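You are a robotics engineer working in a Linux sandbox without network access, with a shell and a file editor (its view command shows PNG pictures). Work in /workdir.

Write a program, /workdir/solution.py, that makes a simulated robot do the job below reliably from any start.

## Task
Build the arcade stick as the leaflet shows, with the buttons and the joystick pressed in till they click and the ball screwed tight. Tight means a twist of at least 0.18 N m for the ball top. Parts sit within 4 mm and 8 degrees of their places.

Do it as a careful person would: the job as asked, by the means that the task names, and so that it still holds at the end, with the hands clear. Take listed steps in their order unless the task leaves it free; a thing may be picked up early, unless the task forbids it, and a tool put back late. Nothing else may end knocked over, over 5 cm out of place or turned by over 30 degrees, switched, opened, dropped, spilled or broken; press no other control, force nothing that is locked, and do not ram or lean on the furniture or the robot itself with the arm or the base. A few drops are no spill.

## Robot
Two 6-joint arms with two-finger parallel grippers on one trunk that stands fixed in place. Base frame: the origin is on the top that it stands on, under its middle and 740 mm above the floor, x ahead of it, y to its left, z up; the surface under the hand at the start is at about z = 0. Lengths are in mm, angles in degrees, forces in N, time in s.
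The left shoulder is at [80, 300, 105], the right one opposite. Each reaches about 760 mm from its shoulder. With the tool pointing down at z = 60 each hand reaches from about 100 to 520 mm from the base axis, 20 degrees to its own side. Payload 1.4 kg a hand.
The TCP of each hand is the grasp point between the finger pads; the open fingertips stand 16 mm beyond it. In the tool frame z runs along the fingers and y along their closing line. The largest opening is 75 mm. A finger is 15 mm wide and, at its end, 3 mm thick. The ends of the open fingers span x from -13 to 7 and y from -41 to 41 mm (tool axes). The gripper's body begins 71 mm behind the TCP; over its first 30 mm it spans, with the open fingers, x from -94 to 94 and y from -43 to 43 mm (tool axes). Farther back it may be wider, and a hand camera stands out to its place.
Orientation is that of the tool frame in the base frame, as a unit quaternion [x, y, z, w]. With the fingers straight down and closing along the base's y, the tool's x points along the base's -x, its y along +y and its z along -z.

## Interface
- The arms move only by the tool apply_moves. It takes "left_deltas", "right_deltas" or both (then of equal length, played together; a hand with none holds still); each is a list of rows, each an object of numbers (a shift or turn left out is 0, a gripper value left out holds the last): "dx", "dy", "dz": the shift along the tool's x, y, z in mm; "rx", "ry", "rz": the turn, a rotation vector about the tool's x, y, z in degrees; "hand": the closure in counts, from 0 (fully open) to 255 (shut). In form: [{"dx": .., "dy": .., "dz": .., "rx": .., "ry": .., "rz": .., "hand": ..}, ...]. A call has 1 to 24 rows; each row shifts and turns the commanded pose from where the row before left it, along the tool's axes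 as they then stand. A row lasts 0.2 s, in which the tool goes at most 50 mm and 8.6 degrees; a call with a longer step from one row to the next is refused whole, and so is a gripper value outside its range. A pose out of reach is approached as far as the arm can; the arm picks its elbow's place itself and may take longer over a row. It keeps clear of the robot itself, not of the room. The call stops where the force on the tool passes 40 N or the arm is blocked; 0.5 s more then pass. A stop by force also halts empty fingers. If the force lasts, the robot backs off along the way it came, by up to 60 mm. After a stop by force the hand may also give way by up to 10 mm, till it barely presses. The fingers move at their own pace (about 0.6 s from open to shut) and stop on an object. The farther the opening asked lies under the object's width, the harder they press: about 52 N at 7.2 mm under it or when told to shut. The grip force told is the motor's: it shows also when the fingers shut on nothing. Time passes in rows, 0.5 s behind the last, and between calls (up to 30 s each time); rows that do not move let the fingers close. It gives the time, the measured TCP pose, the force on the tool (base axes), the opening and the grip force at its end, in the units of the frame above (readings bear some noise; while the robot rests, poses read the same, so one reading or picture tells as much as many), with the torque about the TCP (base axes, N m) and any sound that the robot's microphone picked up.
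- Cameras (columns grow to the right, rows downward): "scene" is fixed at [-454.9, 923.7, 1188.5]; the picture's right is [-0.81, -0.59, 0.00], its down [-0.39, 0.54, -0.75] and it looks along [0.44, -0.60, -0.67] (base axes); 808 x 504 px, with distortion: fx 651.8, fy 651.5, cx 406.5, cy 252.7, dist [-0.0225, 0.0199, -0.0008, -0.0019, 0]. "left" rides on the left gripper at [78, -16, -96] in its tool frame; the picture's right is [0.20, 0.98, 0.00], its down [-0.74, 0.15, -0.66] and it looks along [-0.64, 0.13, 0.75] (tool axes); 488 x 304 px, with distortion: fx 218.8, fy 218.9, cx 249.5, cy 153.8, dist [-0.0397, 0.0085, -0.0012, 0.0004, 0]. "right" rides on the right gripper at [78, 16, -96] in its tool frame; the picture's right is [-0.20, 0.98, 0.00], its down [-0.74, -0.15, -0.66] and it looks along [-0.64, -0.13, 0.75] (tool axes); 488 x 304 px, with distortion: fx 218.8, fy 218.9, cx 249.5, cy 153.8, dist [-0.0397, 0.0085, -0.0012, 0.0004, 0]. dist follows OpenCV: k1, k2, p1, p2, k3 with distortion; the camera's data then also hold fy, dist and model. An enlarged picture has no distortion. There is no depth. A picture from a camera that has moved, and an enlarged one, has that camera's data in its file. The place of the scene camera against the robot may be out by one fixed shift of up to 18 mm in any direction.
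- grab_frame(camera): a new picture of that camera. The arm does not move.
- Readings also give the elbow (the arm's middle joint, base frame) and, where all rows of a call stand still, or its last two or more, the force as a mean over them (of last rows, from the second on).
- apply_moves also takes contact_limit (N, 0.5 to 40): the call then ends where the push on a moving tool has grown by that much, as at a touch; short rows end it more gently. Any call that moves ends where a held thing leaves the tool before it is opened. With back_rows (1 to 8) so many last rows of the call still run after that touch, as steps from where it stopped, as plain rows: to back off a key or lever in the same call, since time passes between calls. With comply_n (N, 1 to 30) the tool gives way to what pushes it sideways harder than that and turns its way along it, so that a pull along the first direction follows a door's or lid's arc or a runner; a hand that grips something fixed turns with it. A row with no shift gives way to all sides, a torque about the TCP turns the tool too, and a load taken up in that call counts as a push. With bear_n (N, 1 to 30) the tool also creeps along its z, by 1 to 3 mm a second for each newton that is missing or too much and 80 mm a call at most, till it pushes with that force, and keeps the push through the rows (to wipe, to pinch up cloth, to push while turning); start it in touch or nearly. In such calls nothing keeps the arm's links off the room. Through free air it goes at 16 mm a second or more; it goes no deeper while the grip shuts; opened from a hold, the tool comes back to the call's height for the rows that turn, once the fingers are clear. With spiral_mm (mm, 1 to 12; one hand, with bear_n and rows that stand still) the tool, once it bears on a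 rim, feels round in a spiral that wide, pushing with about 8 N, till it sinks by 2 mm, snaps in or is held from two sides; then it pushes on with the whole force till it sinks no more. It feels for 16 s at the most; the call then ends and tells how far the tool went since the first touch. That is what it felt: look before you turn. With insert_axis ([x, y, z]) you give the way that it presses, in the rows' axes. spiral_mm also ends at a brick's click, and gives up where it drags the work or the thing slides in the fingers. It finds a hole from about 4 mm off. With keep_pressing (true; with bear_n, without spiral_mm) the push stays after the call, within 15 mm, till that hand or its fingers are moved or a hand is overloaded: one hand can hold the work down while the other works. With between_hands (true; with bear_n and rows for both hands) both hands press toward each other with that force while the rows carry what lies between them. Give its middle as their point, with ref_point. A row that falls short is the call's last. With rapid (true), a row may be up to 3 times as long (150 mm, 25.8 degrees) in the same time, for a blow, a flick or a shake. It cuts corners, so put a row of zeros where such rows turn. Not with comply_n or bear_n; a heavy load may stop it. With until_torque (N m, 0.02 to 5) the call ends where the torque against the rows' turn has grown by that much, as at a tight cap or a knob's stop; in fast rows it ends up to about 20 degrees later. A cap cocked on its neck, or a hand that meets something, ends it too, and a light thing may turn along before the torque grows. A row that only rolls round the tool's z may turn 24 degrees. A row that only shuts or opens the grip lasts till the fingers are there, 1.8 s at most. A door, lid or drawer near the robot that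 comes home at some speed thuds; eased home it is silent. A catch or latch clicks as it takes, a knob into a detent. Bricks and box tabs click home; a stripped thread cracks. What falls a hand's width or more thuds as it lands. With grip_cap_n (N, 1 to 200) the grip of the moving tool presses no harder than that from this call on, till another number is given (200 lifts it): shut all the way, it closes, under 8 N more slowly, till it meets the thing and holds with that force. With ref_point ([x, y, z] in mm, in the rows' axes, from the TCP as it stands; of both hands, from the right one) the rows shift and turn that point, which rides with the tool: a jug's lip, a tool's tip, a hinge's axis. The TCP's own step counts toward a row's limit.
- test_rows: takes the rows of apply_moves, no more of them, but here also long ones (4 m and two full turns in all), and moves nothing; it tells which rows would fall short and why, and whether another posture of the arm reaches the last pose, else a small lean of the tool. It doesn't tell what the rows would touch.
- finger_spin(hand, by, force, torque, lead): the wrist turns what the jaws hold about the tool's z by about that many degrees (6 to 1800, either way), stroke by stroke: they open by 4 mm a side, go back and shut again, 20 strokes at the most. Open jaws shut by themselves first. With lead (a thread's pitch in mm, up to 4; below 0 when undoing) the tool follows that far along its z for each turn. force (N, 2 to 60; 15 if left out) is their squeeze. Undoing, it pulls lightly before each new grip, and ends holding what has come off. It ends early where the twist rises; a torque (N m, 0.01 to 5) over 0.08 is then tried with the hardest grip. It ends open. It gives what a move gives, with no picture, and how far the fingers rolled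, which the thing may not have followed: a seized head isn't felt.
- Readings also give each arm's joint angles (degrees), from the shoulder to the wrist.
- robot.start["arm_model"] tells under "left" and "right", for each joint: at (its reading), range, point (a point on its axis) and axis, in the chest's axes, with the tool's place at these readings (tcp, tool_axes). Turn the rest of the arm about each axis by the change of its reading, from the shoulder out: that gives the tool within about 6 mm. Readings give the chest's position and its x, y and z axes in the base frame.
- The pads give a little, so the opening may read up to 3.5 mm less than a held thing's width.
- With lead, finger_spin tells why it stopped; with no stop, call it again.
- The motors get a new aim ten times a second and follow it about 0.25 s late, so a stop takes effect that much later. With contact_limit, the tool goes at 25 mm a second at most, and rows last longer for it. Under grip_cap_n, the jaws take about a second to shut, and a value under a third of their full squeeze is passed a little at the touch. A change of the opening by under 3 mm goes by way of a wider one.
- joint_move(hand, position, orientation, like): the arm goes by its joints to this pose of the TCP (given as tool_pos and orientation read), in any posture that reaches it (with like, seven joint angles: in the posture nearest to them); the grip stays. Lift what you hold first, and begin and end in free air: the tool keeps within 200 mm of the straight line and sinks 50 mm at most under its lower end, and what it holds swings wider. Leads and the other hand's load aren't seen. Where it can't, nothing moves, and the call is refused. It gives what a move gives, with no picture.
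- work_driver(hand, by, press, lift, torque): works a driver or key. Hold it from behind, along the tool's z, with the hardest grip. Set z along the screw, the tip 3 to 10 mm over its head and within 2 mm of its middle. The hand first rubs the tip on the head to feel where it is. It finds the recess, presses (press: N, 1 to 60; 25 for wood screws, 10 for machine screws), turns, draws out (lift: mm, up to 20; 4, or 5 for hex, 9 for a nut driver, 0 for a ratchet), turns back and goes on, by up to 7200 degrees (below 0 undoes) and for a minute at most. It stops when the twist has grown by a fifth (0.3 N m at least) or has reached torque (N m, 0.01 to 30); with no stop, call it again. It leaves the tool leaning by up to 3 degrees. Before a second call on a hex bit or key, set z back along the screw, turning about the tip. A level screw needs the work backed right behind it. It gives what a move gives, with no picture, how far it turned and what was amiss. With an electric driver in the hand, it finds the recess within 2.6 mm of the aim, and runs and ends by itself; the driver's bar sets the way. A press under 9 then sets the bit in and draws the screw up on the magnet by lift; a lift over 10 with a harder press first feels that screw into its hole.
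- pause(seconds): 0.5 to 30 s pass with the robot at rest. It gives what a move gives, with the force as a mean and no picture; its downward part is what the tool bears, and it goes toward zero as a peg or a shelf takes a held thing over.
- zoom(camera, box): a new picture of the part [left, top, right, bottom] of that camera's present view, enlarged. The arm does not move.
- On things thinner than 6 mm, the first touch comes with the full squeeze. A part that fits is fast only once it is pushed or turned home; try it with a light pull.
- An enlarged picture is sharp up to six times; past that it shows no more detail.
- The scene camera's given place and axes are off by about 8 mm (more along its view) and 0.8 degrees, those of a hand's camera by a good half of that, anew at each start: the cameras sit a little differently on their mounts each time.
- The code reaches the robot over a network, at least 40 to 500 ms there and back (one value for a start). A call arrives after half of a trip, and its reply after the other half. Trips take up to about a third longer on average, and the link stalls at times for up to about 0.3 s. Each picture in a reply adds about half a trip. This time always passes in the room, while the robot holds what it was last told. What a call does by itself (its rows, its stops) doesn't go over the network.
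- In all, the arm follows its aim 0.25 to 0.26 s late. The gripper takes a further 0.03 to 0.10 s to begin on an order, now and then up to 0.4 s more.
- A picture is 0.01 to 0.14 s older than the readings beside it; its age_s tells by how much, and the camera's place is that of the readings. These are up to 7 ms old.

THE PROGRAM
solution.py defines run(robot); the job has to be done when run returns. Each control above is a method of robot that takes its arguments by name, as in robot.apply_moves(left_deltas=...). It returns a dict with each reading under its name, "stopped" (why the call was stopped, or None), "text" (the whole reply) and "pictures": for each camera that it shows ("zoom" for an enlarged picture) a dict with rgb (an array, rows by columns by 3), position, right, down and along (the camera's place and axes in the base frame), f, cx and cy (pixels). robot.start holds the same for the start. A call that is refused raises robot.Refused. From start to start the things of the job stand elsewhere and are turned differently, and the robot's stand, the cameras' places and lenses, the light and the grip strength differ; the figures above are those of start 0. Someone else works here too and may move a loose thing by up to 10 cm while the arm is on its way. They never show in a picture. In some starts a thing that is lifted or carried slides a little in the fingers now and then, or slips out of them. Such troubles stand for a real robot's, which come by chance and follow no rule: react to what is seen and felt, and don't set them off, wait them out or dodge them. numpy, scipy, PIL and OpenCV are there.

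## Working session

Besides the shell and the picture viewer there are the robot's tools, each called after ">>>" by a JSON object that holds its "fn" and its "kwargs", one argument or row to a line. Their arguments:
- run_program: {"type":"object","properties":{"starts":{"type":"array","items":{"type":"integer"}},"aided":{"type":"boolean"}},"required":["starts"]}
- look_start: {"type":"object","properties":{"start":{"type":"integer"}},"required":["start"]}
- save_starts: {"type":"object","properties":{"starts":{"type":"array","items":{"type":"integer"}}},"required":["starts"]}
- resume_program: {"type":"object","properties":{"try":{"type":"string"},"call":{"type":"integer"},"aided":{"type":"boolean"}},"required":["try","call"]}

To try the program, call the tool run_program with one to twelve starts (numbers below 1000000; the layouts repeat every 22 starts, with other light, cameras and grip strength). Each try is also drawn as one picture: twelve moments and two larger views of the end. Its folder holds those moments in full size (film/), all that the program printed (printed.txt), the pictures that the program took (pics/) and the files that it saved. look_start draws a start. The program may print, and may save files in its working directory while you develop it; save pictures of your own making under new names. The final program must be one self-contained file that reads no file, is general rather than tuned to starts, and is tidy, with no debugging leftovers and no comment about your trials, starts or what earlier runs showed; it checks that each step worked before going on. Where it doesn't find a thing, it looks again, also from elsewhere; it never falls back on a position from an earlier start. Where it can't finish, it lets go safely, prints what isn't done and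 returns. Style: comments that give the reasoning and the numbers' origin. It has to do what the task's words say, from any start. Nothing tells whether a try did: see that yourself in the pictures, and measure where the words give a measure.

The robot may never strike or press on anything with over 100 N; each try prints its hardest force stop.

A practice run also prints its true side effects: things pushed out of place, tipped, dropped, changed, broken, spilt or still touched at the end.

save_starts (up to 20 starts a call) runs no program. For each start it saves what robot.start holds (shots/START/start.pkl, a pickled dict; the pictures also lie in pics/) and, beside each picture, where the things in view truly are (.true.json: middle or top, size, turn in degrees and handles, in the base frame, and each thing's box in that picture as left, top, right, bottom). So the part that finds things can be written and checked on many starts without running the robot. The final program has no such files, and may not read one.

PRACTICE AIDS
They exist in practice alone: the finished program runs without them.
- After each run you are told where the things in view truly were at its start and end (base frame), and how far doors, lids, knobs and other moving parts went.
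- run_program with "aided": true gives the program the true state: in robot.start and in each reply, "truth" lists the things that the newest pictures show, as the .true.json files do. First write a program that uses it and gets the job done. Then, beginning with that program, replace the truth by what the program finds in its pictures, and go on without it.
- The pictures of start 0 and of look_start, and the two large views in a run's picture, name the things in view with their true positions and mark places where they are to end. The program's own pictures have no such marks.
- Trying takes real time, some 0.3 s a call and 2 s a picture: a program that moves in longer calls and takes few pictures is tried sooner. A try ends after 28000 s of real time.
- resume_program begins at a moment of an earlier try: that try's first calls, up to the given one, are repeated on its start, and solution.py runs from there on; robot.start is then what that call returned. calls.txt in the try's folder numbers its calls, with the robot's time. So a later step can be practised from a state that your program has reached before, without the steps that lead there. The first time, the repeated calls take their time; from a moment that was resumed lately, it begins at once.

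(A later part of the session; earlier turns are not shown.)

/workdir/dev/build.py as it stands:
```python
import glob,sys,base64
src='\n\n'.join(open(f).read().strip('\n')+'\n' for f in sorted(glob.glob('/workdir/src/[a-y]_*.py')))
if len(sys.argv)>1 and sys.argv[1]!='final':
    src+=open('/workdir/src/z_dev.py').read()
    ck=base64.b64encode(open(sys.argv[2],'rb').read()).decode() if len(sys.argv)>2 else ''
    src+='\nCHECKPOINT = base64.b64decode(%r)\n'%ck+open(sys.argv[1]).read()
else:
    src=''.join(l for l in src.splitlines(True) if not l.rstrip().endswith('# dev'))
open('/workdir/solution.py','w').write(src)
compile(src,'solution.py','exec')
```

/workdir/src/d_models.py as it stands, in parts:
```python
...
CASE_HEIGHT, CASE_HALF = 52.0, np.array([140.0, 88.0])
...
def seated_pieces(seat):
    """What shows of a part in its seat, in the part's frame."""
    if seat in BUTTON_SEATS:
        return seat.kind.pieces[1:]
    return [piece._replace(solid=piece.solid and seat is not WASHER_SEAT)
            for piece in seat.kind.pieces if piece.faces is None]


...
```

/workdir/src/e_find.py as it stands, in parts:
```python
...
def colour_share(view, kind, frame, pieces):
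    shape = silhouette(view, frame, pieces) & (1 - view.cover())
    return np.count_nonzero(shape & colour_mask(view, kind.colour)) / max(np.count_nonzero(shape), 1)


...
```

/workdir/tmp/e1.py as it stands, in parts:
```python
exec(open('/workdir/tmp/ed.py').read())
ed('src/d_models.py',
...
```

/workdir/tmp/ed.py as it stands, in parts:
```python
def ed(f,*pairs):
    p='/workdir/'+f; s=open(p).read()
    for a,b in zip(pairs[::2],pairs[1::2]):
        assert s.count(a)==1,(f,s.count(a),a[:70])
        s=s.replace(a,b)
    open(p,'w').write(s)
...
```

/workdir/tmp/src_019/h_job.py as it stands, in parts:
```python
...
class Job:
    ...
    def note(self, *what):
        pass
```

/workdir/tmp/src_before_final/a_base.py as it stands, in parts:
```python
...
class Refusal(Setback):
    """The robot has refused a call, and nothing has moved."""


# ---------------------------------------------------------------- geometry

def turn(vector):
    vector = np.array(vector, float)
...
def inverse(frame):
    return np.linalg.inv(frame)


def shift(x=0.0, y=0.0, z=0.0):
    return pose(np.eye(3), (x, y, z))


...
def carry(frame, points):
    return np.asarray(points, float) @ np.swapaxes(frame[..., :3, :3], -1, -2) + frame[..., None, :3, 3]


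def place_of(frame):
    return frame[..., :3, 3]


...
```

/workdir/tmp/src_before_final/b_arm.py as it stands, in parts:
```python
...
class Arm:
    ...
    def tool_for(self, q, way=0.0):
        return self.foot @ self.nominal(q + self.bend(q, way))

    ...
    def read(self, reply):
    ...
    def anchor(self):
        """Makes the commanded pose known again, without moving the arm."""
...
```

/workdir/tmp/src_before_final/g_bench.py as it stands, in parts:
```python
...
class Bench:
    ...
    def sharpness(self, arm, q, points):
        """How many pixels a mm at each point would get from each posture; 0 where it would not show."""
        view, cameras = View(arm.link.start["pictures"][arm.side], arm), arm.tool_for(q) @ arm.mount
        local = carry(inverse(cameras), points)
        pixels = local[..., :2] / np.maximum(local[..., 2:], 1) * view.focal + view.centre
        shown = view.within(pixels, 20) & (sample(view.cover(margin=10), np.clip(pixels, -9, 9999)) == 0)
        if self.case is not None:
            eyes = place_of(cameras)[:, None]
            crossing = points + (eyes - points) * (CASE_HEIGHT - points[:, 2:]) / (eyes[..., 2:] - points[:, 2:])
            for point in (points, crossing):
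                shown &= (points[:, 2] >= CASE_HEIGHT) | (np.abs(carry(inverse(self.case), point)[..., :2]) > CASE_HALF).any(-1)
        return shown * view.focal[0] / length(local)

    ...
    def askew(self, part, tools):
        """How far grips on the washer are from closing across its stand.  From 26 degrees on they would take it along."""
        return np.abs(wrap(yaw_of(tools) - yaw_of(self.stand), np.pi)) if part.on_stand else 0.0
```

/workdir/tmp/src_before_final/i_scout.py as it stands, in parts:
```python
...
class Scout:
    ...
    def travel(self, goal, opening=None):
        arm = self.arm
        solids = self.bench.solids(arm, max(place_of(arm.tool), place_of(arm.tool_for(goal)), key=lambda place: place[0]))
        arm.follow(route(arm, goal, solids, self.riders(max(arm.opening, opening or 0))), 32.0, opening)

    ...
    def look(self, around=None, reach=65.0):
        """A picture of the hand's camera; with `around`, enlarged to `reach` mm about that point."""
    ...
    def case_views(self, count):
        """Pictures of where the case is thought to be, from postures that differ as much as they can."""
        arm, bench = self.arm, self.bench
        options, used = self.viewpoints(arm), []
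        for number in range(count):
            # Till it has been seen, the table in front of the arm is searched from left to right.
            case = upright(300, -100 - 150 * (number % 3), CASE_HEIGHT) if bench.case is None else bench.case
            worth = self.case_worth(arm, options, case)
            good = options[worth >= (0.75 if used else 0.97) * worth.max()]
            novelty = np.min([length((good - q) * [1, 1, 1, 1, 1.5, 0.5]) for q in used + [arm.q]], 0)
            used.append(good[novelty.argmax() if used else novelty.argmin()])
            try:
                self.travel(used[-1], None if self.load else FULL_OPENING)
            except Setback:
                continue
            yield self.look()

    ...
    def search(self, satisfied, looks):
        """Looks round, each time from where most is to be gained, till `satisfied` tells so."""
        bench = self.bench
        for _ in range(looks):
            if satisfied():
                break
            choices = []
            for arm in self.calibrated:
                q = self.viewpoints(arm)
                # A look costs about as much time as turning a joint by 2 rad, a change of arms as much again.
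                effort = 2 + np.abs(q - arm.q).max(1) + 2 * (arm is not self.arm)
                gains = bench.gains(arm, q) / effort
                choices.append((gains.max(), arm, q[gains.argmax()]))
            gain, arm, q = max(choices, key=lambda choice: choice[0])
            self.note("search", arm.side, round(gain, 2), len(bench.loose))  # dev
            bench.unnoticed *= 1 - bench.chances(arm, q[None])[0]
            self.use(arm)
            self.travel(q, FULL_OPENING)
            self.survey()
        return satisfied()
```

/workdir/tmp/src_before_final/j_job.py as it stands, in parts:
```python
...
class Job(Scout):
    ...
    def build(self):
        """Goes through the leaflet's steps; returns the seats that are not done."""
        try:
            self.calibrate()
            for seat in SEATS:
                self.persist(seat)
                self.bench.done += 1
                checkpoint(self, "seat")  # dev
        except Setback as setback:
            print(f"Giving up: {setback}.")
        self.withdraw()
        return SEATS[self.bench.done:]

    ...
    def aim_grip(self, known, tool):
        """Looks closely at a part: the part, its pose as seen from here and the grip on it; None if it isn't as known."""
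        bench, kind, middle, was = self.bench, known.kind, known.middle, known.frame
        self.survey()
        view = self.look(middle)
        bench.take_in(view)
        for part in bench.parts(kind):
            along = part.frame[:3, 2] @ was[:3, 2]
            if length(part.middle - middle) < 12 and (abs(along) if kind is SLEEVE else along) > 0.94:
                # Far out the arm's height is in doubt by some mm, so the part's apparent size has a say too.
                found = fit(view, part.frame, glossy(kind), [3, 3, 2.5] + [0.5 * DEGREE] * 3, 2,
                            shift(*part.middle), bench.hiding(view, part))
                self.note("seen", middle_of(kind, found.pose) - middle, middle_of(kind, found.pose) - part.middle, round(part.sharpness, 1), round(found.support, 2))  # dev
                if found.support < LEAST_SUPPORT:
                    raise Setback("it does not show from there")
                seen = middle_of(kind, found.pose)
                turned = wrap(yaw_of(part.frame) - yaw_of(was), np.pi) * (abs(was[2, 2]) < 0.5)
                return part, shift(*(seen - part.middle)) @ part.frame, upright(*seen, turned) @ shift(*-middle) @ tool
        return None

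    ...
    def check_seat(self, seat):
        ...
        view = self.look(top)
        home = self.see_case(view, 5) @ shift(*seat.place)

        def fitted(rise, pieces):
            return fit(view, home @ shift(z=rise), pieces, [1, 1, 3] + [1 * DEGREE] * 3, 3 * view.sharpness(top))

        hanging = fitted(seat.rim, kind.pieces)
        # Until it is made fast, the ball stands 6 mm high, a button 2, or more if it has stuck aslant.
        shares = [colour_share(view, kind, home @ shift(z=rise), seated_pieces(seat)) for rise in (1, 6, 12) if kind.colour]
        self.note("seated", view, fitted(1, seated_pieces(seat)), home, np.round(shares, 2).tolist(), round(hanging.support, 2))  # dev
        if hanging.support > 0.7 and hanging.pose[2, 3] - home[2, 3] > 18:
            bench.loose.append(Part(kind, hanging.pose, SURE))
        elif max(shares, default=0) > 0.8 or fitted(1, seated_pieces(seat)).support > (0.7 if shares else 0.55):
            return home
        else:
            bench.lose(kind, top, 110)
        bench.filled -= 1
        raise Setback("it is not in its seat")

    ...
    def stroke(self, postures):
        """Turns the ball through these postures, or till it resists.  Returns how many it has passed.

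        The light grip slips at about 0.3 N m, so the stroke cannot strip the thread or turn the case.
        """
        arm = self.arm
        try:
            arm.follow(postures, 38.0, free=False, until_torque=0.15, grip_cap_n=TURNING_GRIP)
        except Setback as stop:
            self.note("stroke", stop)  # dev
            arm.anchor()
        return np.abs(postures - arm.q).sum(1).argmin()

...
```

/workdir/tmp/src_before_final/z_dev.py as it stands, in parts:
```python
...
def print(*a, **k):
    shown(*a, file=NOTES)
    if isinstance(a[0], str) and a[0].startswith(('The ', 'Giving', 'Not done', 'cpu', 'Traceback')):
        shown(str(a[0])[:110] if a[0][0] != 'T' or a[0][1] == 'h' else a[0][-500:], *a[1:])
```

```bash
cd /workdir && cat > tmp/e2.py <<'E'
exec(open('/workdir/tmp/ed.py').read())
ed('src/g_bench.py',
'''                shown &= (points[:, 2] >= CASE_HEIGHT) | (np.abs(carry(inverse(self.case), point)[..., :2]) > CASE_HALF).any(-1)
''','''                beside = (np.abs(carry(inverse(self.case), point)[..., :2]) > CASE_HALF).any(-1)
                shown &= beside | (points[:, 2] >= CASE_HEIGHT)
''',
'''        """How far grips on the washer are from closing across its stand.  From 26 degrees on they would take it along."""
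''','''        """How far grips on the washer are from closing across its stand; from 26 degrees on they take it along."""
''')
ed('src/i_scout.py',
'''        solids = self.bench.solids(arm, max(place_of(arm.tool), place_of(arm.tool_for(goal)), key=lambda place: place[0]))
''','''        farthest = max(place_of(arm.tool), place_of(arm.tool_for(goal)), key=lambda place: place[0])
        solids = self.bench.solids(arm, farthest)
''',
'''            gain, arm, q = max(choices, key=lambda choice: choice[0])
''','''            _, arm, q = max(choices, key=lambda choice: choice[0])
''',
'''            self.note("search", arm.side, round(gain, 2), len(bench.loose))  # dev
''','''            self.note("search", arm.side, len(bench.loose))  # dev
''')
ed('src/j_job.py',
'''        """Looks closely at a part: the part, its pose as seen from here and the grip on it; None if it isn't as known."""
''','''        """Looks closely at a part: the part, its pose as seen from here and the grip on it; None if it has changed."""
''',
'''        shares = [colour_share(view, kind, home @ shift(z=rise), seated_pieces(seat)) for rise in (1, 6, 12) if kind.colour]
''','''        shares = [colour_share(view, kind, home @ shift(z=rise), seated_pieces(seat))
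                  for rise in (1, 6, 12) if kind.colour]
''',
'''        except Setback as stop:
            self.note("stroke", stop)  # dev
            arm.anchor()
''','''        except Setback:
            arm.anchor()   # the twist has risen; `tighten` will tell whether the ball is home
''',
'''        except Setback as setback:
            print(f"Giving up: {setback}.")
''','''        except TROUBLES as setback:
            print(f"Giving up: {setback}.")
''',
'''            except Setback as setback:
                print(f"The {seat.kind.name}: {setback}.")
''','''            except TROUBLES as setback:
                print(f"The {seat.kind.name}: {setback}.")
''',
'''        except Setback as setback:
            print(f"The hands could not be taken away: {setback}.")
''','''        except TROUBLES as setback:
            print(f"The hands could not be taken away: {setback}.")
''')
ed('src/a_base.py',
'''    """The robot has refused a call, and nothing has moved."""
''','''    """The robot has refused a call, and nothing has moved."""


# A fit to a useless picture can also break down numerically; that too calls for a new look.
TROUBLES = (Setback, ValueError, cv2.error)
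''')
E
python3 tmp/e2.py && python3 dev/build.py && python3 tmp/lint.py; sed -n 1,152p src/i_scout.py
```

```text
# ---------------------------------------------------------------- getting about and looking

Load = namedtuple("Load", "kind held")   # `held` is the part's pose in the tool's frame


class Scout:
    """Moves the arms through free air, one at a time, and finds out where things are."""

    def __init__(self, robot):
        self.link = Link(robot)
        self.arms = [Arm(self.link, side) for side in ("left", "right")]
        self.bench = Bench(self.arms)
        self.arm, self.load = self.arms[0], None
        self.fingers = {}   # for each arm, the picture that shows its fingers best and their fit in it
        self.calibrated = []

    def riders(self, opening):
        spheres = hand_spheres(opening)
        return np.vstack([spheres, load_spheres(*self.load)]) if self.load else spheres

    def travel(self, goal, opening=None):
        arm = self.arm
        farthest = max(place_of(arm.tool), place_of(arm.tool_for(goal)), key=lambda place: place[0])
        solids = self.bench.solids(arm, farthest)
        arm.follow(route(arm, goal, solids, self.riders(max(arm.opening, opening or 0))), 32.0, opening)

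    def hover(self, tool, rise, opening=None):
        """Travels to so high above a pose of the tool."""
        postures = climb(self.arm, tool, tool[2, 3] + rise)
        if not len(postures):
            raise Setback(f"the {self.arm.side} arm cannot get above {place_of(tool).round()}")
        self.travel(postures[-1], opening)

    def lift(self, rise, opening=None, wait=0):
        arm = self.arm
        arm.follow(np.vstack([arm.q, climb(arm, arm.tool, arm.tool[2, 3] + rise)]), 10.0, opening, wait)

    def park(self):
        if np.abs(self.arm.q - parked(self.arm)).max() > 5 * DEGREE:
            self.travel(parked(self.arm))

    def use(self, arm):
        if arm is not self.arm:
            self.park()
            self.arm = arm

    def look(self, around=None, reach=65.0):
        """A picture of the hand's camera; with `around`, enlarged to `reach` mm about that point."""
        arm = self.arm
        if around is None:
            return View(arm.read_picture(self.link.call("grab_frame", camera=arm.side)["pictures"][arm.side]), arm)
        whole = View(self.link.start["pictures"][arm.side], arm)
        half = np.minimum(reach * whole.sharpness(around) * np.array([1.6, 1]), whole.size / 2 - 1)
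        middle = np.clip(whole.pixels(around), half, whole.size - half)
        box = np.r_[middle - half, middle + half].round().astype(int).tolist()
        return View(arm.read_picture(self.link.call("zoom", camera=arm.side, box=box)["pictures"]["zoom"]), arm)

    def cover(self, view):
        """What the arms and the load hide."""
        bodies = Part(self.load.kind, view.tool @ self.load.held, SURE).bodies if self.load else []
        return self.bench.cover(view, *bodies)

    def viewpoints(self, arm):
        """Free postures to look from, high enough for an arm that is not calibrated yet."""
        spots = block((180, 260, 340), (140, 175), (4, 14, 28))   # reach, height and pitch
        targets = pose(hand_turn(0, spots[:, 2] * DEGREE), level(arm.base) + np.insert(spots[:, :2], 1, 0, 1))
        bent, found = arm.solve(targets)
        turns = block(np.arange(-80, 101, 20), (-14, 0, 14), np.arange(-105, 106, 35)) * DEGREE
        q = np.repeat(bent[found], len(turns), 0)
        q[:, [0, 4, 5]] = np.tile(turns + [0, 90 * DEGREE, 0], (found.sum(), 1))
        return q[clearance(arm, q, self.bench.solids(arm), self.riders(FULL_OPENING)) > 30]

    # ---- the case, and the arms' errors

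    def case_worth(self, arm, q, case):
        marks = carry(case, [(*seat.place[:2], 0) for seat in SNAP_SEATS] + [(-120, 60, 0), (-60, 60, 0)])
        return np.minimum(self.bench.sharpness(arm, q, marks), 0.8).mean(1)

    def case_views(self, count):
        """Pictures of where the case is thought to be, from postures that differ as much as they can."""
        arm, bench = self.arm, self.bench
        options, used = self.viewpoints(arm), []
        for number in range(count):
            # Till it has been seen, the table in front of the arm is searched from left to right.
            case = upright(300, -100 - 150 * (number % 3), CASE_HEIGHT) if bench.case is None else bench.case
            worth = self.case_worth(arm, options, case)
            good = options[worth >= (0.75 if used else 0.97) * worth.max()]
            novelty = np.min([length((good - q) * [1, 1, 1, 1, 1.5, 0.5]) for q in used + [arm.q]], 0)
            used.append(good[novelty.argmax() if used else novelty.argmin()])
            try:
                self.travel(used[-1], None if self.load else FULL_OPENING)
            except Setback:
                continue
            yield self.look()

    def sight_fingers(self):
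        """Finds the camera's mount by the fingers, unless nearly all their outline has been seen already."""
        arm = self.arm
        best = self.fingers[arm][1].support if arm in self.fingers else -1
        if best < 0.78:
            view = self.look(place_of(arm.tool), 50)
            found = find_fingers(view)
            if found.support > best:
                self.fingers[arm], arm.mount = (view, found), inverse(found.pose) @ view.camera

    def sightings_of_case(self, wanted, views):
        sightings = []
        for view in self.case_views(wanted + 5):
            self.sight_fingers()
            views.append(view)
            found = find_case(view, 0, 0, view.cover(), (-20, 0, 20))
            if found:
                sightings.append((view, found))
                self.bench.case = upright(*found.pose[:2, 3], CASE_HEIGHT, yaw_of(found.pose))
            if len(sightings) == wanted:
                break
        return sightings

    def calibrate(self):
        """Finds the cameras' mounts by the fingers, and the arms' errors by the case seen from many postures."""
        bench, (left, right), views = self.bench, self.arms, []
        for self.arm in self.arms:
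            self.sight_fingers()
        self.arm = left
        for _ in range(3):
            self.use(right)
            sightings = self.sightings_of_case(6, views)
            if len(sightings) < 3:
                continue
            # The left arm is left out where the case, and so its parts, are too far for it to see well.
            if self.case_worth(left, self.viewpoints(left), bench.case).max() > 0.45:
                self.use(left)
                sightings += self.sightings_of_case(6, views)
                # One more look by the first arm shows whether the case has been moved meanwhile.
                self.use(right)
                sightings += self.sightings_of_case(1, views)
            bench.case, misfits = calibrate(self.arms, sightings, self.fingers.values())
            misfits = np.array([misfits[view] for view, _ in sightings])
            self.note("misfits", str(misfits), len(views), [round(float(found.support), 2) for _, found in self.fingers.values()])  # dev
            self.calibrated = [arm for arm in self.arms if sum(view.arm is arm for view, _ in sightings) >= 3]
            if misfits[-1] < 3 and (misfits > 3).sum() < 2:
                break
        if not self.calibrated:
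            raise Setback("the case was not found")
        bench.case_known, case = True, bench.case
        views = [view for view in views if view.arm in self.calibrated]
        for view in views:
            view.locate()
        bench.leaflet = find_leaflet(views, [bench.cover(view, case_body(case)) for view in views], case)
        for view in views:
            bench.take_in(view)
            bench.unnoticed *= 1 - bench.chances(view.arm, view.q[None])[0]
```

```bash
cd /workdir && python3 dev/build.py && cp solution.py tmp/final_v1.py && python3 -c "import solution; print(solution.run)" && md5sum solution.py
```

```text
<function run at 0x7f0f91cb47c0>
daf8ae972e9d0cefe6a098f2e0810551  solution.py
```

>>> {"fn": "run_program", "kwargs": {
  "starts": [200,201,202,203,204,205,206,207,208,209,210,211],
  "aided": false
}}

```text
start 200: the program ran to its end; ended at 992 s after 535 calls; force stops 2, the hardest at 40 N; side effects: none; picture: runs/033_start200/film.png
truly, at the start (base frame, mm): arcade stick case middle [345.0, 23.0, 26.0], turned -91.0 degrees; dust washer middle [447.0, 206.0, 15.0], turned -79.0 degrees; shaft sleeve middle [217.0, 305.0, 16.0], turned 28.0 degrees; joystick unit middle [482.0, 98.0, 37.0], turned 171.0 degrees; ball top middle [121.0, 115.0, 16.0], turned -174.0 degrees; red arcade button middle [146.0, -195.0, 15.0], turned 40.0 degrees; yellow arcade button middle [210.0, -147.0, 15.0], turned -50.0 degrees; green arcade button middle [411.0, -276.0, 15.0], turned 156.0 degrees; blue arcade button middle [487.0, 22.0, 15.0], turned 164.0 degrees; green arcade button middle [377.0, -350.0, 15.0], turned 3.0 degrees; blue arcade button middle [487.0, -212.0, 15.0], turned -148.0 degrees; red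 arcade button middle [319.0, -286.0, 15.0], turned -112.0 degrees; yellow arcade button middle [301.0, -179.0, 15.0], turned -166.0 degrees; small orange button middle [194.0, 226.0, 15.0], turned 58.0 degrees; small purple button middle [193.0, 108.0, 15.0], turned -175.0 degrees; boot stick middle [367.0, 369.0, 29.0], turned -90.0 degrees
truly, at the end (base frame, mm): arcade stick case middle [345.0, 23.0, 26.0], turned -91.0 degrees; dust washer middle [337.0, 111.0, 55.0], turned 161.0 degrees; shaft sleeve middle [336.0, 111.0, 72.0], turned -109.0 degrees; joystick unit middle [336.0, 111.0, 61.0], turned -91.0 degrees; ball top middle [336.0, 111.0, 103.0], turned 80.0 degrees; red arcade button middle [308.0, -45.0, 45.0], turned 78.0 degrees; yellow arcade button middle [295.0, -87.0, 45.0], turned -35.0 degrees; green arcade button middle [297.0, 39.0, 45.0], turned -70.0 degrees; blue arcade button middle [309.0, -3.0, 45.0], turned 149.0 degrees; green arcade button middle [352.0, -46.0, 45.0], turned 123.0 degrees; blue arcade button middle [339.0, -88.0, 45.0], turned 173.0 degrees; red arcade button middle [341.0, 38.0, 45.0], turned 38.0 degrees; yellow arcade button middle [353.0, -4.0, 45.0], turned -25.0 degrees; small orange button middle [405.0, -5.0, 45.0], turned -43.0 degrees; small purple button middle [404.0, -47.0, 45.0], turned -33.0 degrees; sound card middle [237.0, 416.0, 38.0], turned -90.0 degrees
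The orange button: the fingers closed to 0.0 mm.
The ball top: the left arm was stopped: stopped (left hand): the force on the tool passed its limit at 40 N (the readings are from after the stop); the commanded pose is now the measured one.
The ball top: the left arm was stopped: stopped (left hand): the force on the tool passed its limit at 40 N (the readings are from after the stop); the commanded pose is now the measured one.
The arcade stick is built.

start 201: the program ran to its end; ended at 1042 s after 554 calls; force stops 0; side effects: none; picture: runs/033_start201/film.png
truly, at the start (base frame, mm): arcade stick case middle [349.0, -82.0, 26.0], turned 178.0 degrees; dust washer middle [332.0, 93.0, 15.0], turned -95.0 degrees; shaft sleeve middle [303.0, 169.0, 16.0], turned 73.0 degrees; joystick unit middle [192.0, 202.0, 37.0], turned 4.0 degrees; ball top middle [396.0, 102.0, 16.0], turned -68.0 degrees; red arcade button middle [296.0, -278.0, 15.0], turned -160.0 degrees; yellow arcade button middle [222.0, 89.0, 15.0], turned 7.0 degrees; green arcade button middle [536.0, -329.0, 15.0], turned -18.0 degrees; blue arcade button middle [385.0, -392.0, 15.0], turned -173.0 degrees; green arcade button middle [147.0, -116.0, 15.0], turned 84.0 degrees; blue arcade button middle [376.0, -265.0, 15.0], turned -5.0 degrees; yellow arcade button middle [211.0, -220.0, 15.0], turned -127.0 degrees; small orange button middle [402.0, 224.0, 15.0], turned -129.0 degrees; boot stick middle [367.0, 319.0, 29.0], turned -90.0 degrees; memory module middle [367.0, 355.0, 28.0], turned -90.0 degrees; memory module middle [367.0, 395.0, 28.0], turned -90.0 degrees
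truly, at the end (base frame, mm): arcade stick case middle [349.0, -82.0, 26.0], turned 178.0 degrees; dust washer middle [438.0, -75.0, 55.0], turned -156.0 degrees; shaft sleeve middle [437.0, -75.0, 72.0], turned 42.0 degrees; joystick unit middle [437.0, -75.0, 61.0], turned 179.0 degrees; ball top middle [437.0, -75.0, 103.0], turned -2.0 degrees; red arcade button middle [364.0, -79.0, 45.0], turned 168.0 degrees; yellow arcade button middle [240.0, -30.0, 45.0], turned -9.0 degrees; green arcade button middle [366.0, -35.0, 45.0], turned 25.0 degrees; blue arcade button middle [323.0, -45.0, 45.0], turned -168.0 degrees; green arcade button middle [280.0, -88.0, 45.0], turned 37.0 degrees; blue arcade button middle [238.0, -74.0, 45.0], turned 38.0 degrees; red arcade button middle [281.0, -44.0, 45.0], turned -48.0 degrees; yellow arcade button middle [322.0, -89.0, 45.0], turned -61.0 degrees; small orange button middle [320.0, -141.0, 45.0], turned -138.0 degrees; small purple button middle [278.0, -140.0, 45.0], turned 97.0 degrees; sound card middle [237.0, 366.0, 38.0], turned -90.0 degrees
The purple button: joint_move was refused: it found no way there; nothing moved.
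The arcade stick is built.

start 202: the program ran to its end; ended at 1068 s after 615 calls; force stops 0; side effects: none; picture: runs/033_start202/film.png
truly, at the start (base frame, mm): arcade stick case middle [218.0, -34.0, 26.0], turned -177.0 degrees; dust washer middle [338.0, 152.0, 15.0], turned -88.0 degrees; joystick unit middle [222.0, 141.0, 37.0], turned -30.0 degrees; ball top middle [309.0, 208.0, 16.0], turned 89.0 degrees; red arcade button middle [450.0, -188.0, 15.0], turned 3.0 degrees; yellow arcade button middle [194.0, -353.0, 15.0], turned 78.0 degrees; green arcade button middle [413.0, -303.0, 15.0], turned -9.0 degrees; blue arcade button middle [484.0, -43.0, 15.0], turned -65.0 degrees; green arcade button middle [165.0, -199.0, 15.0], turned -87.0 degrees; blue arcade button middle [191.0, -271.0, 15.0], turned -58.0 degrees; red arcade button middle [255.0, -229.0, 15.0], turned -108.0 degrees; yellow arcade button middle [581.0, -355.0, 15.0], turned -123.0 degrees; small orange button middle [483.0, 14.0, 15.0], turned -77.0 degrees; small purple button middle [439.0, 157.0, 15.0], turned -143.0 degrees; boot stick middle [367.0, 319.0, 29.0], turned -90.0 degrees; memory module middle [367.0, 355.0, 28.0], turned -90.0 degrees
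truly, at the end (base frame, mm): arcade stick case middle [218.0, -34.0, 26.0], turned -177.0 degrees; dust washer middle [306.0, -19.0, 55.0], turned 66.0 degrees; shaft sleeve middle [306.0, -19.0, 72.0], turned -76.0 degrees; joystick unit middle [306.0, -20.0, 61.0], turned 93.0 degrees; ball top middle [306.0, -20.0, 103.0], turned 173.0 degrees; red arcade button middle [148.0, -2.0, 45.0], turned -39.0 degrees; yellow arcade button middle [192.0, -44.0, 45.0], turned 105.0 degrees; green arcade button middle [150.0, -46.0, 45.0], turned 39.0 degrees; blue arcade button middle [190.0, 0.0, 45.0], turned 141.0 degrees; green arcade button middle [231.0, 15.0, 45.0], turned -9.0 degrees; blue arcade button middle [107.0, -36.0, 45.0], turned 81.0 degrees; red arcade button middle [233.0, -29.0, 45.0], turned -60.0 degrees; yellow arcade button middle [105.0, 8.0, 45.0], turned -31.0 degrees; small orange button middle [195.0, -95.0, 45.0], turned -120.0 degrees; small purple button middle [153.0, -98.0, 45.0], turned -41.0 degrees; sound card middle [237.0, 366.0, 38.0], turned -90.0 degrees
The green button: the fingers closed to 0.0 mm.
The arcade stick is built.

start 203: the program ran to its end; ended at 910 s after 476 calls; force stops 0; side effects: none; picture: runs/033_start203/film.png
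truly, at the start (base frame, mm): arcade stick case middle [322.0, -38.0, 26.0], turned -84.0 degrees; dust washer middle [376.0, 183.0, 15.0], turned -81.0 degrees; shaft sleeve middle [455.0, -62.0, 16.0], turned 1.0 degrees; joystick unit middle [220.0, 252.0, 37.0], turned -140.0 degrees; ball top middle [239.0, 165.0, 16.0], turned 102.0 degrees; red arcade button middle [376.0, -352.0, 15.0], turned -45.0 degrees; yellow arcade button middle [466.0, -155.0, 15.0], turned -46.0 degrees; green arcade button middle [277.0, -348.0, 15.0], turned -149.0 degrees; blue arcade button middle [439.0, -227.0, 15.0], turned -87.0 degrees; green arcade button middle [464.0, -331.0, 15.0], turned 50.0 degrees; blue arcade button middle [122.0, -7.0, 15.0], turned 50.0 degrees; red arcade button middle [173.0, -206.0, 15.0], turned -31.0 degrees; yellow arcade button middle [333.0, -231.0, 15.0], turned 41.0 degrees; small orange button middle [475.0, 121.0, 15.0], turned -164.0 degrees; small purple button middle [435.0, 202.0, 15.0], turned 2.0 degrees; boot stick middle [367.0, 319.0, 29.0], turned -90.0 degrees
truly, at the end (base frame, mm): arcade stick case middle [322.0, -38.0, 26.0], turned -84.0 degrees; dust washer middle [303.0, 49.0, 55.0], turned -104.0 degrees; shaft sleeve middle [303.0, 48.0, 72.0], turned 29.0 degrees; joystick unit middle [303.0, 48.0, 61.0], turned 96.0 degrees; ball top middle [303.0, 48.0, 103.0], turned 23.0 degrees; red arcade button middle [294.0, -110.0, 45.0], turned -1.0 degrees; yellow arcade button middle [286.0, -153.0, 45.0], turned 59.0 degrees; green arcade button middle [338.0, -106.0, 45.0], turned -69.0 degrees; blue arcade button middle [330.0, -149.0, 45.0], turned -5.0 degrees; green arcade button middle [273.0, -28.0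, 45.0], turned 140.0 degrees; blue arcade button middle [289.0, -69.0, 45.0], turned 34.0 degrees; red arcade button middle [317.0, -24.0, 45.0], turned 88.0 degrees; yellow arcade button middle [333.0, -64.0, 45.0], turned 47.0 degrees; small orange button middle [385.0, -59.0, 45.0], turned 24.0 degrees; small purple button middle [389.0, -100.0, 45.0], turned -22.0 degrees; sound card middle [237.0, 366.0, 38.0], turned -90.0 degrees
The arcade stick is built.

start 204: the program ran to its end; ended at 848 s after 494 calls; force stops 0; side effects: none; picture: runs/033_start204/film.png
truly, at the start (base frame, mm): arcade stick case middle [311.0, -255.0, 26.0], turned -96.0 degrees; dust washer middle [275.0, -17.0, 15.0], turned -96.0 degrees; shaft sleeve middle [121.0, -227.0, 16.0], turned 91.0 degrees; joystick unit middle [137.0, -86.0, 37.0], turned 2.0 degrees; ball top middle [501.0, 61.0, 16.0], turned -107.0 degrees; red arcade button middle [481.0, -287.0, 15.0], turned -45.0 degrees; yellow arcade button middle [171.0, -440.0, 15.0], turned 53.0 degrees; green arcade button middle [356.0, -532.0, 15.0], turned -110.0 degrees; blue arcade button middle [162.0, -300.0, 15.0], turned 89.0 degrees; green arcade button middle [316.0, -601.0, 15.0], turned 111.0 degrees; blue arcade button middle [456.0, -467.0, 15.0], turned -136.0 degrees; red arcade button middle [456.0, -395.0, 15.0], turned -112.0 degrees; yellow arcade button middle [151.0, -570.0, 15.0], turned 162.0 degrees; small orange button middle [455.0, -175.0, 15.0], turned -58.0 degrees; small purple button middle [360.0, 56.0, 15.0], turned -61.0 degrees; memory module middle [367.0, 195.0, 28.0], turned -90.0 degrees
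truly, at the end (base frame, mm): arcade stick case middle [311.0, -255.0, 26.0], turned -96.0 degrees; dust washer middle [310.0, -167.0, 55.0], turned -154.0 degrees; shaft sleeve middle [311.0, -167.0, 72.0], turned 59.0 degrees; joystick unit middle [310.0, -166.0, 61.0], turned -6.0 degrees; ball top middle [310.0, -166.0, 103.0], turned 173.0 degrees; red arcade button middle [268.0, -320.0, 45.0], turned 76.0 degrees; yellow arcade button middle [317.0, -283.0, 45.0], turned 100.0 degrees; green arcade button middle [312.0, -324.0, 45.0], turned -160.0 degrees; blue arcade button middle [273.0, -278.0, 45.0], turned 106.0 degrees; green arcade button middle [265.0, -235.0, 45.0], turned 74.0 degrees; blue arcade button middle [296.0, -365.0, 45.0], turned 2.0 degrees; red arcade button middle [309.0, -240.0, 45.0], turned -13.0 degrees; yellow arcade button middle [252.0, -360.0, 45.0], turned 140.0 degrees; small orange button middle [368.0, -288.0, 45.0], turned -11.0 degrees; small purple button middle [364.0, -330.0, 45.0], turned -6.0 degrees; mainboard test rig middle [330.0, 370.0, 26.0], turned -90.0 degrees
The shaft sleeve: the fingers closed to 0.0 mm.
The arcade stick is built.

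start 205: the program ran to its end; ended at 950 s after 512 calls; force stops 0; side effects: none; picture: runs/033_start205/film.png
truly, at the start (base frame, mm): arcade stick case middle [328.0, -21.0, 26.0], turned -90.0 degrees; dust washer middle [315.0, 174.0, 15.0], turned -84.0 degrees; shaft sleeve middle [497.0, 129.0, 16.0], turned -50.0 degrees; joystick unit middle [81.0, 96.0, 37.0], turned 33.0 degrees; ball top middle [113.0, 2.0, 16.0], turned 121.0 degrees; red arcade button middle [356.0, -218.0, 15.0], turned -154.0 degrees; yellow arcade button middle [168.0, -208.0, 15.0], turned 46.0 degrees; green arcade button middle [496.0, -163.0, 15.0], turned 5.0 degrees; blue arcade button middle [430.0, -278.0, 15.0], turned -37.0 degrees; green arcade button middle [339.0, -318.0, 15.0], turned -12.0 degrees; blue arcade button middle [164.0, -87.0, 15.0], turned -26.0 degrees; red arcade button middle [396.0, -338.0, 15.0], turned -14.0 degrees; yellow arcade button middle [470.0, 40.0, 15.0], turned -70.0 degrees; small orange button middle [367.0, 221.0, 15.0], turned 178.0 degrees; boot stick middle [367.0, 319.0, 29.0], turned -90.0 degrees; memory module middle [367.0, 355.0, 28.0], turned -90.0 degrees
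truly, at the end (base frame, mm): arcade stick case middle [328.0, -21.0, 26.0], turned -90.0 degrees; dust washer middle [317.0, 66.0, 55.0], turned 14.0 degrees; shaft sleeve middle [318.0, 67.0, 72.0], turned 129.0 degrees; joystick unit middle [318.0, 67.0, 61.0], turned 90.0 degrees; ball top middle [318.0, 67.0, 103.0], turned 176.0 degrees; red arcade button middle [324.0, -6.0, 45.0], turned -168.0 degrees; yellow arcade button middle [336.0, -48.0, 45.0], turned 10.0 degrees; green arcade button middle [280.0, -7.0, 45.0], turned -137.0 degrees; blue arcade button middle [292.0, -49.0, 45.0], turned -12.0 degrees; green arcade button middle [337.0, -90.0, 45.0], turned 79.0 degrees; blue arcade button middle [325.0, -132.0, 45.0], turned -84.0 degrees; red arcade button middle [293.0, -91.0, 45.0], turned 38.0 degrees; yellow arcade button middle [281.0, -133.0, 45.0], turned -91.0 degrees; small orange button middle [388.0, -48.0, 45.0], turned -123.0 degrees; small purple button middle [389.0, -90.0, 45.0], turned 168.0 degrees; sound card middle [237.0, 366.0, 38.0], turned -90.0 degrees
The arcade stick is built.

start 206: the program ran to its end; ended at 856 s after 486 calls; force stops 0; side effects: none; picture: runs/033_start206/film.png
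truly, at the start (base frame, mm): arcade stick case middle [302.0, -241.0, 26.0], turned -108.0 degrees; dust washer middle [271.0, -21.0, 15.0], turned -106.0 degrees; shaft sleeve middle [329.0, -44.0, 16.0], turned -130.0 degrees; joystick unit middle [482.0, -147.0, 37.0], turned -167.0 degrees; ball top middle [171.0, 54.0, 16.0], turned 39.0 degrees; red arcade button middle [370.0, -615.0, 15.0], turned 106.0 degrees; yellow arcade button middle [391.0, -473.0, 15.0], turned -160.0 degrees; green arcade button middle [557.0, -538.0, 15.0], turned -58.0 degrees; blue arcade button middle [60.0, -472.0, 15.0], turned 24.0 degrees; green arcade button middle [153.0, -604.0, 15.0], turned 27.0 degrees; blue arcade button middle [473.0, -423.0, 15.0], turned -12.0 degrees; red arcade button middle [209.0, -438.0, 15.0], turned 177.0 degrees; yellow arcade button middle [382.0, -537.0, 15.0], turned -5.0 degrees; small orange button middle [449.0, -3.0, 15.0], turned 164.0 degrees; small purple button middle [379.0, 18.0, 15.0], turned 14.0 degrees; memory module middle [367.0, 195.0, 28.0], turned -90.0 degrees
truly, at the end (base frame, mm): arcade stick case middle [302.0, -241.0, 26.0], turned -109.0 degrees; dust washer middle [321.0, -154.0, 55.0], turned -147.0 degrees; shaft sleeve middle [320.0, -154.0, 72.0], turned -146.0 degrees; joystick unit middle [321.0, -154.0, 61.0], turned 72.0 degrees; ball top middle [321.0, -154.0, 103.0], turned -32.0 degrees; red arcade button middle [246.0, -295.0, 45.0], turned 97.0 degrees; yellow arcade button middle [301.0, -269.0, 45.0], turned -164.0 degrees; green arcade button middle [261.0, -211.0, 45.0], turned -14.0 degrees; blue arcade button middle [263.0, -345.0, 45.0], turned 140.0 degrees; green arcade button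 middle [288.0, -309.0, 45.0], turned 10.0 degrees; blue arcade button middle [259.0, -255.0, 45.0], turned -74.0 degrees; red arcade button middle [303.0, -225.0, 45.0], turned -111.0 degrees; yellow arcade button middle [221.0, -331.0, 45.0], turned -46.0 degrees; small orange button middle [350.0, -286.0, 45.0], turned 25.0 degrees; small purple button middle [337.0, -325.0, 45.0], turned -141.0 degrees; mainboard test rig middle [330.0, 370.0, 26.0], turned -90.0 degrees
The arcade stick is built.

start 207: the program ran to its end; ended at 1345 s after 663 calls; force stops 0; side effects: none; picture: runs/033_start207/film.png
truly, at the start (base frame, mm): arcade stick case middle [281.0, -290.0, 26.0], turned -1.0 degrees; dust washer middle [341.0, -48.0, 15.0], turned -77.0 degrees; shaft sleeve middle [243.0, -41.0, 16.0], turned 132.0 degrees; joystick unit middle [464.0, -139.0, 37.0], turned 144.0 degrees; ball top middle [254.0, -129.0, 16.0], turned 116.0 degrees; red arcade button middle [112.0, -510.0, 15.0], turned -175.0 degrees; yellow arcade button middle [177.0, -491.0, 15.0], turned -4.0 degrees; green arcade button middle [464.0, -380.0, 15.0], turned 111.0 degrees; blue arcade button middle [380.0, -425.0, 15.0], turned 47.0 degrees; green arcade button middle [577.0, -493.0, 15.0], turned 52.0 degrees; blue arcade button middle [303.0, -470.0, 15.0], turned -66.0 degrees; red arcade button middle [374.0, -496.0, 15.0], turned -28.0 degrees; yellow arcade button middle [270.0, -569.0, 15.0], turned 140.0 degrees; small orange button middle [403.0, -34.0, 15.0], turned -56.0 degrees; small purple button middle [247.0, 22.0, 15.0], turned 33.0 degrees; memory module middle [367.0, 195.0, 28.0], turned -90.0 degrees
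truly, at the end (base frame, mm): arcade stick case middle [281.0, -290.0, 26.0], turned -1.0 degrees; dust washer middle [193.0, -299.0, 55.0], turned 162.0 degrees; shaft sleeve middle [193.0, -299.0, 72.0], turned 60.0 degrees; joystick unit middle [193.0, -299.0, 61.0], turned 0.0 degrees; ball top middle [193.0, -299.0, 103.0], turned 19.0 degrees; red arcade button middle [266.0, -294.0, 45.0], turned -174.0 degrees; yellow arcade button middle [308.0, -283.0, 45.0], turned 34.0 degrees; green arcade button middle [350.0, -283.0, 45.0], turned 171.0 degrees; blue arcade button middle [307.0, -327.0, 45.0], turned 152.0 degrees; green arcade button middle [265.0, -338.0, 45.0], turned -45.0 degrees; blue arcade button middle [392.0, -296.0, 45.0], turned -44.0 degrees; red arcade button middle [349.0, -327.0, 45.0], turned -29.0 degrees; yellow arcade button middle [391.0, -340.0, 45.0], turned 63.0 degrees; small orange button middle [309.0, -231.0, 45.0], turned -20.0 degrees; small purple button middle [351.0, -231.0, 45.0], turned -20.0 degrees; mainboard test rig middle [330.0, 370.0, 26.0], turned -90.0 degrees
The arcade stick is built.

start 208: the program ran to its end; ended at 909 s after 489 calls; force stops 0; side effects: none; picture: runs/033_start208/film.png
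truly, at the start (base frame, mm): arcade stick case middle [330.0, -40.0, 26.0], turned -90.0 degrees; shaft sleeve middle [453.0, -82.0, 16.0], turned -132.0 degrees; joystick unit middle [430.0, 232.0, 37.0], turned -152.0 degrees; ball top middle [468.0, 143.0, 16.0], turned 179.0 degrees; red arcade button middle [202.0, -343.0, 15.0], turned -96.0 degrees; yellow arcade button middle [233.0, 155.0, 15.0], turned 115.0 degrees; green arcade button middle [287.0, -401.0, 15.0], turned 122.0 degrees; blue arcade button middle [306.0, -235.0, 15.0], turned 2.0 degrees; green arcade button middle [219.0, -222.0, 15.0], turned 24.0 degrees; blue arcade button middle [389.0, -233.0, 15.0], turned 174.0 degrees; red arcade button middle [366.0, -334.0, 15.0], turned -113.0 degrees; yellow arcade button middle [469.0, -370.0, 15.0], turned -135.0 degrees; small orange button middle [132.0, -83.0, 15.0], turned 34.0 degrees; small purple button middle [466.0, -14.0, 15.0], turned 133.0 degrees; boot stick middle [367.0, 319.0, 29.0], turned -90.0 degrees; memory module middle [367.0, 355.0, 28.0], turned -90.0 degrees
truly, at the end (base frame, mm): arcade stick case middle [330.0, -40.0, 26.0], turned -90.0 degrees; dust washer middle [320.0, 48.0, 55.0], turned -111.0 degrees; shaft sleeve middle [321.0, 48.0, 72.0], turned -80.0 degrees; joystick unit middle [320.0, 48.0, 61.0], turned -180.0 degrees; ball top middle [320.0, 48.0, 103.0], turned 168.0 degrees; red arcade button middle [326.0, -25.0, 45.0], turned -89.0 degrees; yellow arcade button middle [282.0, -151.0, 45.0], turned 84.0 degrees; green arcade button middle [338.0, -109.0, 45.0], turned 159.0 degrees; blue arcade button middle [326.0, -151.0, 45.0], turned 77.0 degrees; green arcade button middle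 [282.0, -25.0, 45.0], turned 91.0 degrees; blue arcade button middle [294.0, -67.0, 45.0], turned -75.0 degrees; red arcade button middle [294.0, -109.0, 45.0], turned -52.0 degrees; yellow arcade button middle [338.0, -67.0, 45.0], turned -91.0 degrees; small orange button middle [390.0, -67.0, 45.0], turned -101.0 degrees; small purple button middle [390.0, -109.0, 45.0], turned -18.0 degrees; sound card middle [237.0, 366.0, 38.0], turned -90.0 degrees
The arcade stick is built.

start 209: the program ran to its end; ended at 928 s after 502 calls; force stops 0; side effects: none; picture: runs/033_start209/film.png
truly, at the start (base frame, mm): arcade stick case middle [298.0, -147.0, 26.0], turned -178.0 degrees; dust washer middle [388.0, 10.0, 15.0], turned -104.0 degrees; shaft sleeve middle [467.0, 54.0, 16.0], turned -127.0 degrees; joystick unit middle [136.0, 47.0, 37.0], turned 176.0 degrees; ball top middle [510.0, 102.0, 16.0], turned 85.0 degrees; red arcade button middle [482.0, -76.0, 15.0], turned 51.0 degrees; yellow arcade button middle [475.0, -376.0, 15.0], turned -86.0 degrees; green arcade button middle [141.0, -387.0, 15.0], turned -127.0 degrees; blue arcade button middle [251.0, -330.0, 15.0], turned -175.0 degrees; green arcade button middle [443.0, -519.0, 15.0], turned -114.0 degrees; blue arcade button middle [363.0, -288.0, 15.0], turned 107.0 degrees; red arcade button middle [359.0, -516.0, 15.0], turned -158.0 degrees; yellow arcade button middle [216.0, -402.0, 15.0], turned 0.0 degrees; small orange button middle [347.0, 145.0, 15.0], turned -78.0 degrees; small purple button middle [259.0, 25.0, 15.0], turned -37.0 degrees; memory module middle [367.0, 295.0, 28.0], turned -90.0 degrees
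truly, at the end (base frame, mm): arcade stick case middle [298.0, -147.0, 26.0], turned -178.0 degrees; dust washer middle [385.0, -133.0, 55.0], turned -154.0 degrees; shaft sleeve middle [385.0, -134.0, 72.0], turned -140.0 degrees; joystick unit middle [385.0, -134.0, 61.0], turned 93.0 degrees; ball top middle [385.0, -134.0, 103.0], turned 0.0 degrees; red arcade button middle [227.0, -114.0, 45.0], turned -180.0 degrees; yellow arcade button middle [185.0, -104.0, 45.0], turned -137.0 degrees; green arcade button middle [311.0, -99.0, 45.0], turned -21.0 degrees; blue arcade button middle [187.0, -148.0, 45.0], turned -113.0 degrees; green arcade button middle [229.0, -158.0, 45.0], turned -142.0 degrees; blue arcade button middle [269.0, -112.0, 45.0], turned -176.0 degrees; red arcade button middle [313.0, -143.0, 45.0], turned -124.0 degrees; yellow arcade button middle [271.0, -156.0, 45.0], turned 84.0 degrees; small orange button middle [273.0, -208.0, 45.0], turned 58.0 degrees; small purple button middle [231.0, -210.0, 45.0], turned -19.0 degrees; sound card middle [237.0, 266.0, 38.0], turned -90.0 degrees
The arcade stick is built.

start 210: the program ran to its end; ended at 1100 s after 514 calls; force stops 0; side effects: none; picture: runs/033_start210/film.png
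truly, at the start (base frame, mm): arcade stick case middle [225.0, -13.0, 26.0], turned 165.0 degrees; joystick unit middle [317.0, 280.0, 37.0], turned -122.0 degrees; ball top middle [497.0, 310.0, 16.0], turned -61.0 degrees; red arcade button middle [255.0, -208.0, 15.0], turned -100.0 degrees; yellow arcade button middle [439.0, -314.0, 15.0], turned -138.0 degrees; blue arcade button middle [370.0, -274.0, 15.0], turned -67.0 degrees; green arcade button middle [453.0, -70.0, 15.0], turned -46.0 degrees; blue arcade button middle [392.0, -200.0, 15.0], turned 150.0 degrees; yellow arcade button middle [246.0, -278.0, 15.0], turned 73.0 degrees; small orange button middle [490.0, 153.0, 15.0], turned -62.0 degrees; small purple button middle [411.0, 142.0, 15.0], turned 173.0 degrees; boot stick middle [367.0, 369.0, 29.0], turned -90.0 degrees; memory module middle [367.0, 405.0, 28.0], turned -90.0 degrees; card holder middle [337.0, 415.0, 8.0], turned -90.0 degrees; memory module middle [367.0, 445.0, 28.0], turned -90.0 degrees; network card middle [277.0, 416.0, 38.0], turned -90.0 degrees
truly, at the end (base frame, mm): arcade stick case middle [225.0, -13.0, 26.0], turned 165.0 degrees; dust washer middle [312.0, -27.0, 55.0], turned -171.0 degrees; shaft sleeve middle [313.0, -27.0, 72.0], turned 8.0 degrees; joystick unit middle [313.0, -27.0, 61.0], turned 75.0 degrees; ball top middle [313.0, -27.0, 103.0], turned -152.0 degrees; red arcade button middle [241.0, -13.0, 45.0], turned -34.0 degrees; yellow arcade button middle [131.0, 63.0, 45.0], turned -155.0 degrees; green arcade button middle [253.0, 29.0, 45.0], turned -31.0 degrees; blue arcade button middle [119.0, 20.0, 45.0], turned 44.0 degrees; green arcade button middle [157.0, -3.0, 45.0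], turned 65.0 degrees; blue arcade button middle [209.0, 29.0, 45.0], turned 150.0 degrees; red arcade button middle [168.0, 40.0, 45.0], turned -5.0 degrees; yellow arcade button middle [197.0, -14.0, 45.0], turned 131.0 degrees; small orange button middle [184.0, -64.0, 45.0], turned 41.0 degrees; small purple button middle [143.0, -53.0, 45.0], turned -7.0 degrees; sound card middle [237.0, 416.0, 38.0], turned -90.0 degrees
The orange button: the fingers closed to 0.0 mm.
The arcade stick is built.

start 211: the program ran to its end; ended at 1106 s after 502 calls; force stops 0; side effects: none; picture: runs/033_start211/film.png
truly, at the start (base frame, mm): arcade stick case middle [342.0, -178.0, 26.0], turned -92.0 degrees; dust washer middle [348.0, 62.0, 15.0], turned -89.0 degrees; shaft sleeve middle [89.0, 39.0, 16.0], turned -55.0 degrees; joystick unit middle [196.0, -88.0, 37.0], turned 78.0 degrees; ball top middle [267.0, 48.0, 16.0], turned 43.0 degrees; red arcade button middle [360.0, -520.0, 15.0], turned 8.0 degrees; yellow arcade button middle [163.0, -178.0, 15.0], turned 127.0 degrees; green arcade button middle [170.0, -292.0, 15.0], turned 164.0 degrees; blue arcade button middle [286.0, -364.0, 15.0], turned -15.0 degrees; green arcade button middle [271.0, -480.0, 15.0], turned 7.0 degrees; blue arcade button middle [477.0, -200.0, 15.0], turned 119.0 degrees; red arcade button middle [499.0, -427.0, 15.0], turned 178.0 degrees; small orange button middle [406.0, 49.0, 15.0], turned -94.0 degrees; memory module middle [367.0, 295.0, 28.0], turned -90.0 degrees; memory module middle [367.0, 255.0, 28.0], turned -90.0 degrees; boot stick middle [367.0, 219.0, 29.0], turned -90.0 degrees
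truly, at the end (base frame, mm): arcade stick case middle [342.0, -178.0, 26.0], turned -92.0 degrees; dust washer middle [336.0, -89.0, 55.0], turned -168.0 degrees; shaft sleeve middle [336.0, -89.0, 72.0], turned -107.0 degrees; joystick unit middle [336.0, -89.0, 61.0], turned -3.0 degrees; ball top middle [336.0, -89.0, 103.0], turned -26.0 degrees; red arcade button middle [339.0, -163.0, 45.0], turned 12.0 degrees; yellow arcade button middle [289.0, -287.0, 45.0], turned 55.0 degrees; green arcade button middle [347.0, -247.0, 45.0], turned 161.0 degrees; blue arcade button middle [333.0, -288.0, 45.0], turned -11.0 degrees; green arcade button middle [295.0, -161.0, 45.0], turned 17.0 degrees; blue arcade button middle [305.0, -203.0, 45.0], turned 167.0 degrees; red arcade button middle [303.0, -245.0, 45.0], turned -126.0 degrees; yellow arcade button middle [349.0, -205.0, 45.0], turned 173.0 degrees; small orange button middle [401.0, -207.0, 45.0], turned 112.0 degrees; small purple button middle [399.0, -249.0, 45.0], turned 42.0 degrees; sound card middle [237.0, 266.0, 38.0], turned -90.0 degrees
The green button: the right arm was stopped: stopped in row 9 (right hand): the held thing left the tool; the commanded pose is now the measured one.
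The joystick: the right arm was stopped: stopped in row 10 (right hand): the held thing left the tool; the commanded pose is now the measured one.
The arcade stick is built.
```

```bash
cd /workdir && ls runs/033_start200 | head -20 && ls runs/033_start200/pics | wc -l && ls runs/033_start200/film && cat runs/033_start200/printed.txt | cut -c1-200 && grep -n -i "stop" runs/033_start200/calls.txt | cut -c1-260 | head -20; tail -130 runs/033_start200/calls.txt | cut -c1-150 | head -70
```

```text
calls.txt
film
film.png
pics
printed.txt
solution.py
242
00_0s.png
01_45s.png
02_68s.png
03_120s.png
04_177s.png
05_249s.png
06_313s.png
07_440s.png
08_610s.png
09_794s.png
10_885s.png
11_992s.png
The orange button: the fingers closed to 0.0 mm.
The ball top: the left arm was stopped: stopped (left hand): the force on the tool passed its limit at 40 N (the readings are from after the stop); the commanded pose is now the measured one.
The ball top: the left arm was stopped: stopped (left hand): the force on the tool passed its limit at 40 N (the readings are from after the stop); the commanded pose is now the measured one.
The arcade stick is built.
406 684.0 s apply_moves
407 684.1 s zoom
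408 685.1 s joint_move
409 686.2 s pause
410 687.1 s joint_move
411 688.2 s pause
412 689.1 s joint_move
413 690.2 s pause
414 691.4 s joint_move
415 692.3 s joint_move
416 694.3 s apply_moves
417 701.2 s apply_moves
418 701.3 s grab_frame
419 701.5 s zoom
420 703.8 s apply_moves
421 705.7 s apply_moves
422 708.5 s apply_moves
423 711.0 s apply_moves
424 711.1 s grab_frame
425 711.4 s zoom
426 713.8 s apply_moves
427 716.2 s apply_moves
428 718.2 s apply_moves
429 722.8 s apply_moves
430 722.9 s grab_frame
431 724.7 s apply_moves
432 724.8 s zoom
433 725.8 s joint_move
434 726.9 s pause
435 727.8 s joint_move
436 728.9 s pause
437 729.8 s joint_move
438 731.0 s pause
439 731.9 s joint_move
440 733.0 s pause
441 733.9 s joint_move
442 735.0 s pause
443 735.9 s joint_move
444 737.0 s pause
445 739.6 s apply_moves
446 739.8 s zoom
447 746.2 s apply_moves
448 749.8 s apply_moves
449 751.6 s apply_moves
450 752.4 s joint_move
451 755.9 s apply_moves
452 762.5 s apply_moves
453 765.1 s apply_moves
454 770.8 s apply_moves
455 773.8 s apply_moves
456 774.6 s joint_move
457 777.8 s apply_moves
458 785.3 s apply_moves
459 787.9 s apply_moves
460 793.6 s apply_moves
461 796.7 s apply_moves
462 797.5 s joint_move
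463 800.7 s apply_moves
464 809.8 s apply_moves
465 812.4 s apply_moves
466 818.0 s apply_moves
467 821.0 s apply_moves
468 821.9 s joint_move
469 825.1 s apply_moves
470 832.9 s apply_moves
471 835.5 s apply_moves
472 841.2 s apply_moves
473 844.2 s apply_moves
474 845.0 s joint_move
475 848.2 s apply_moves
```

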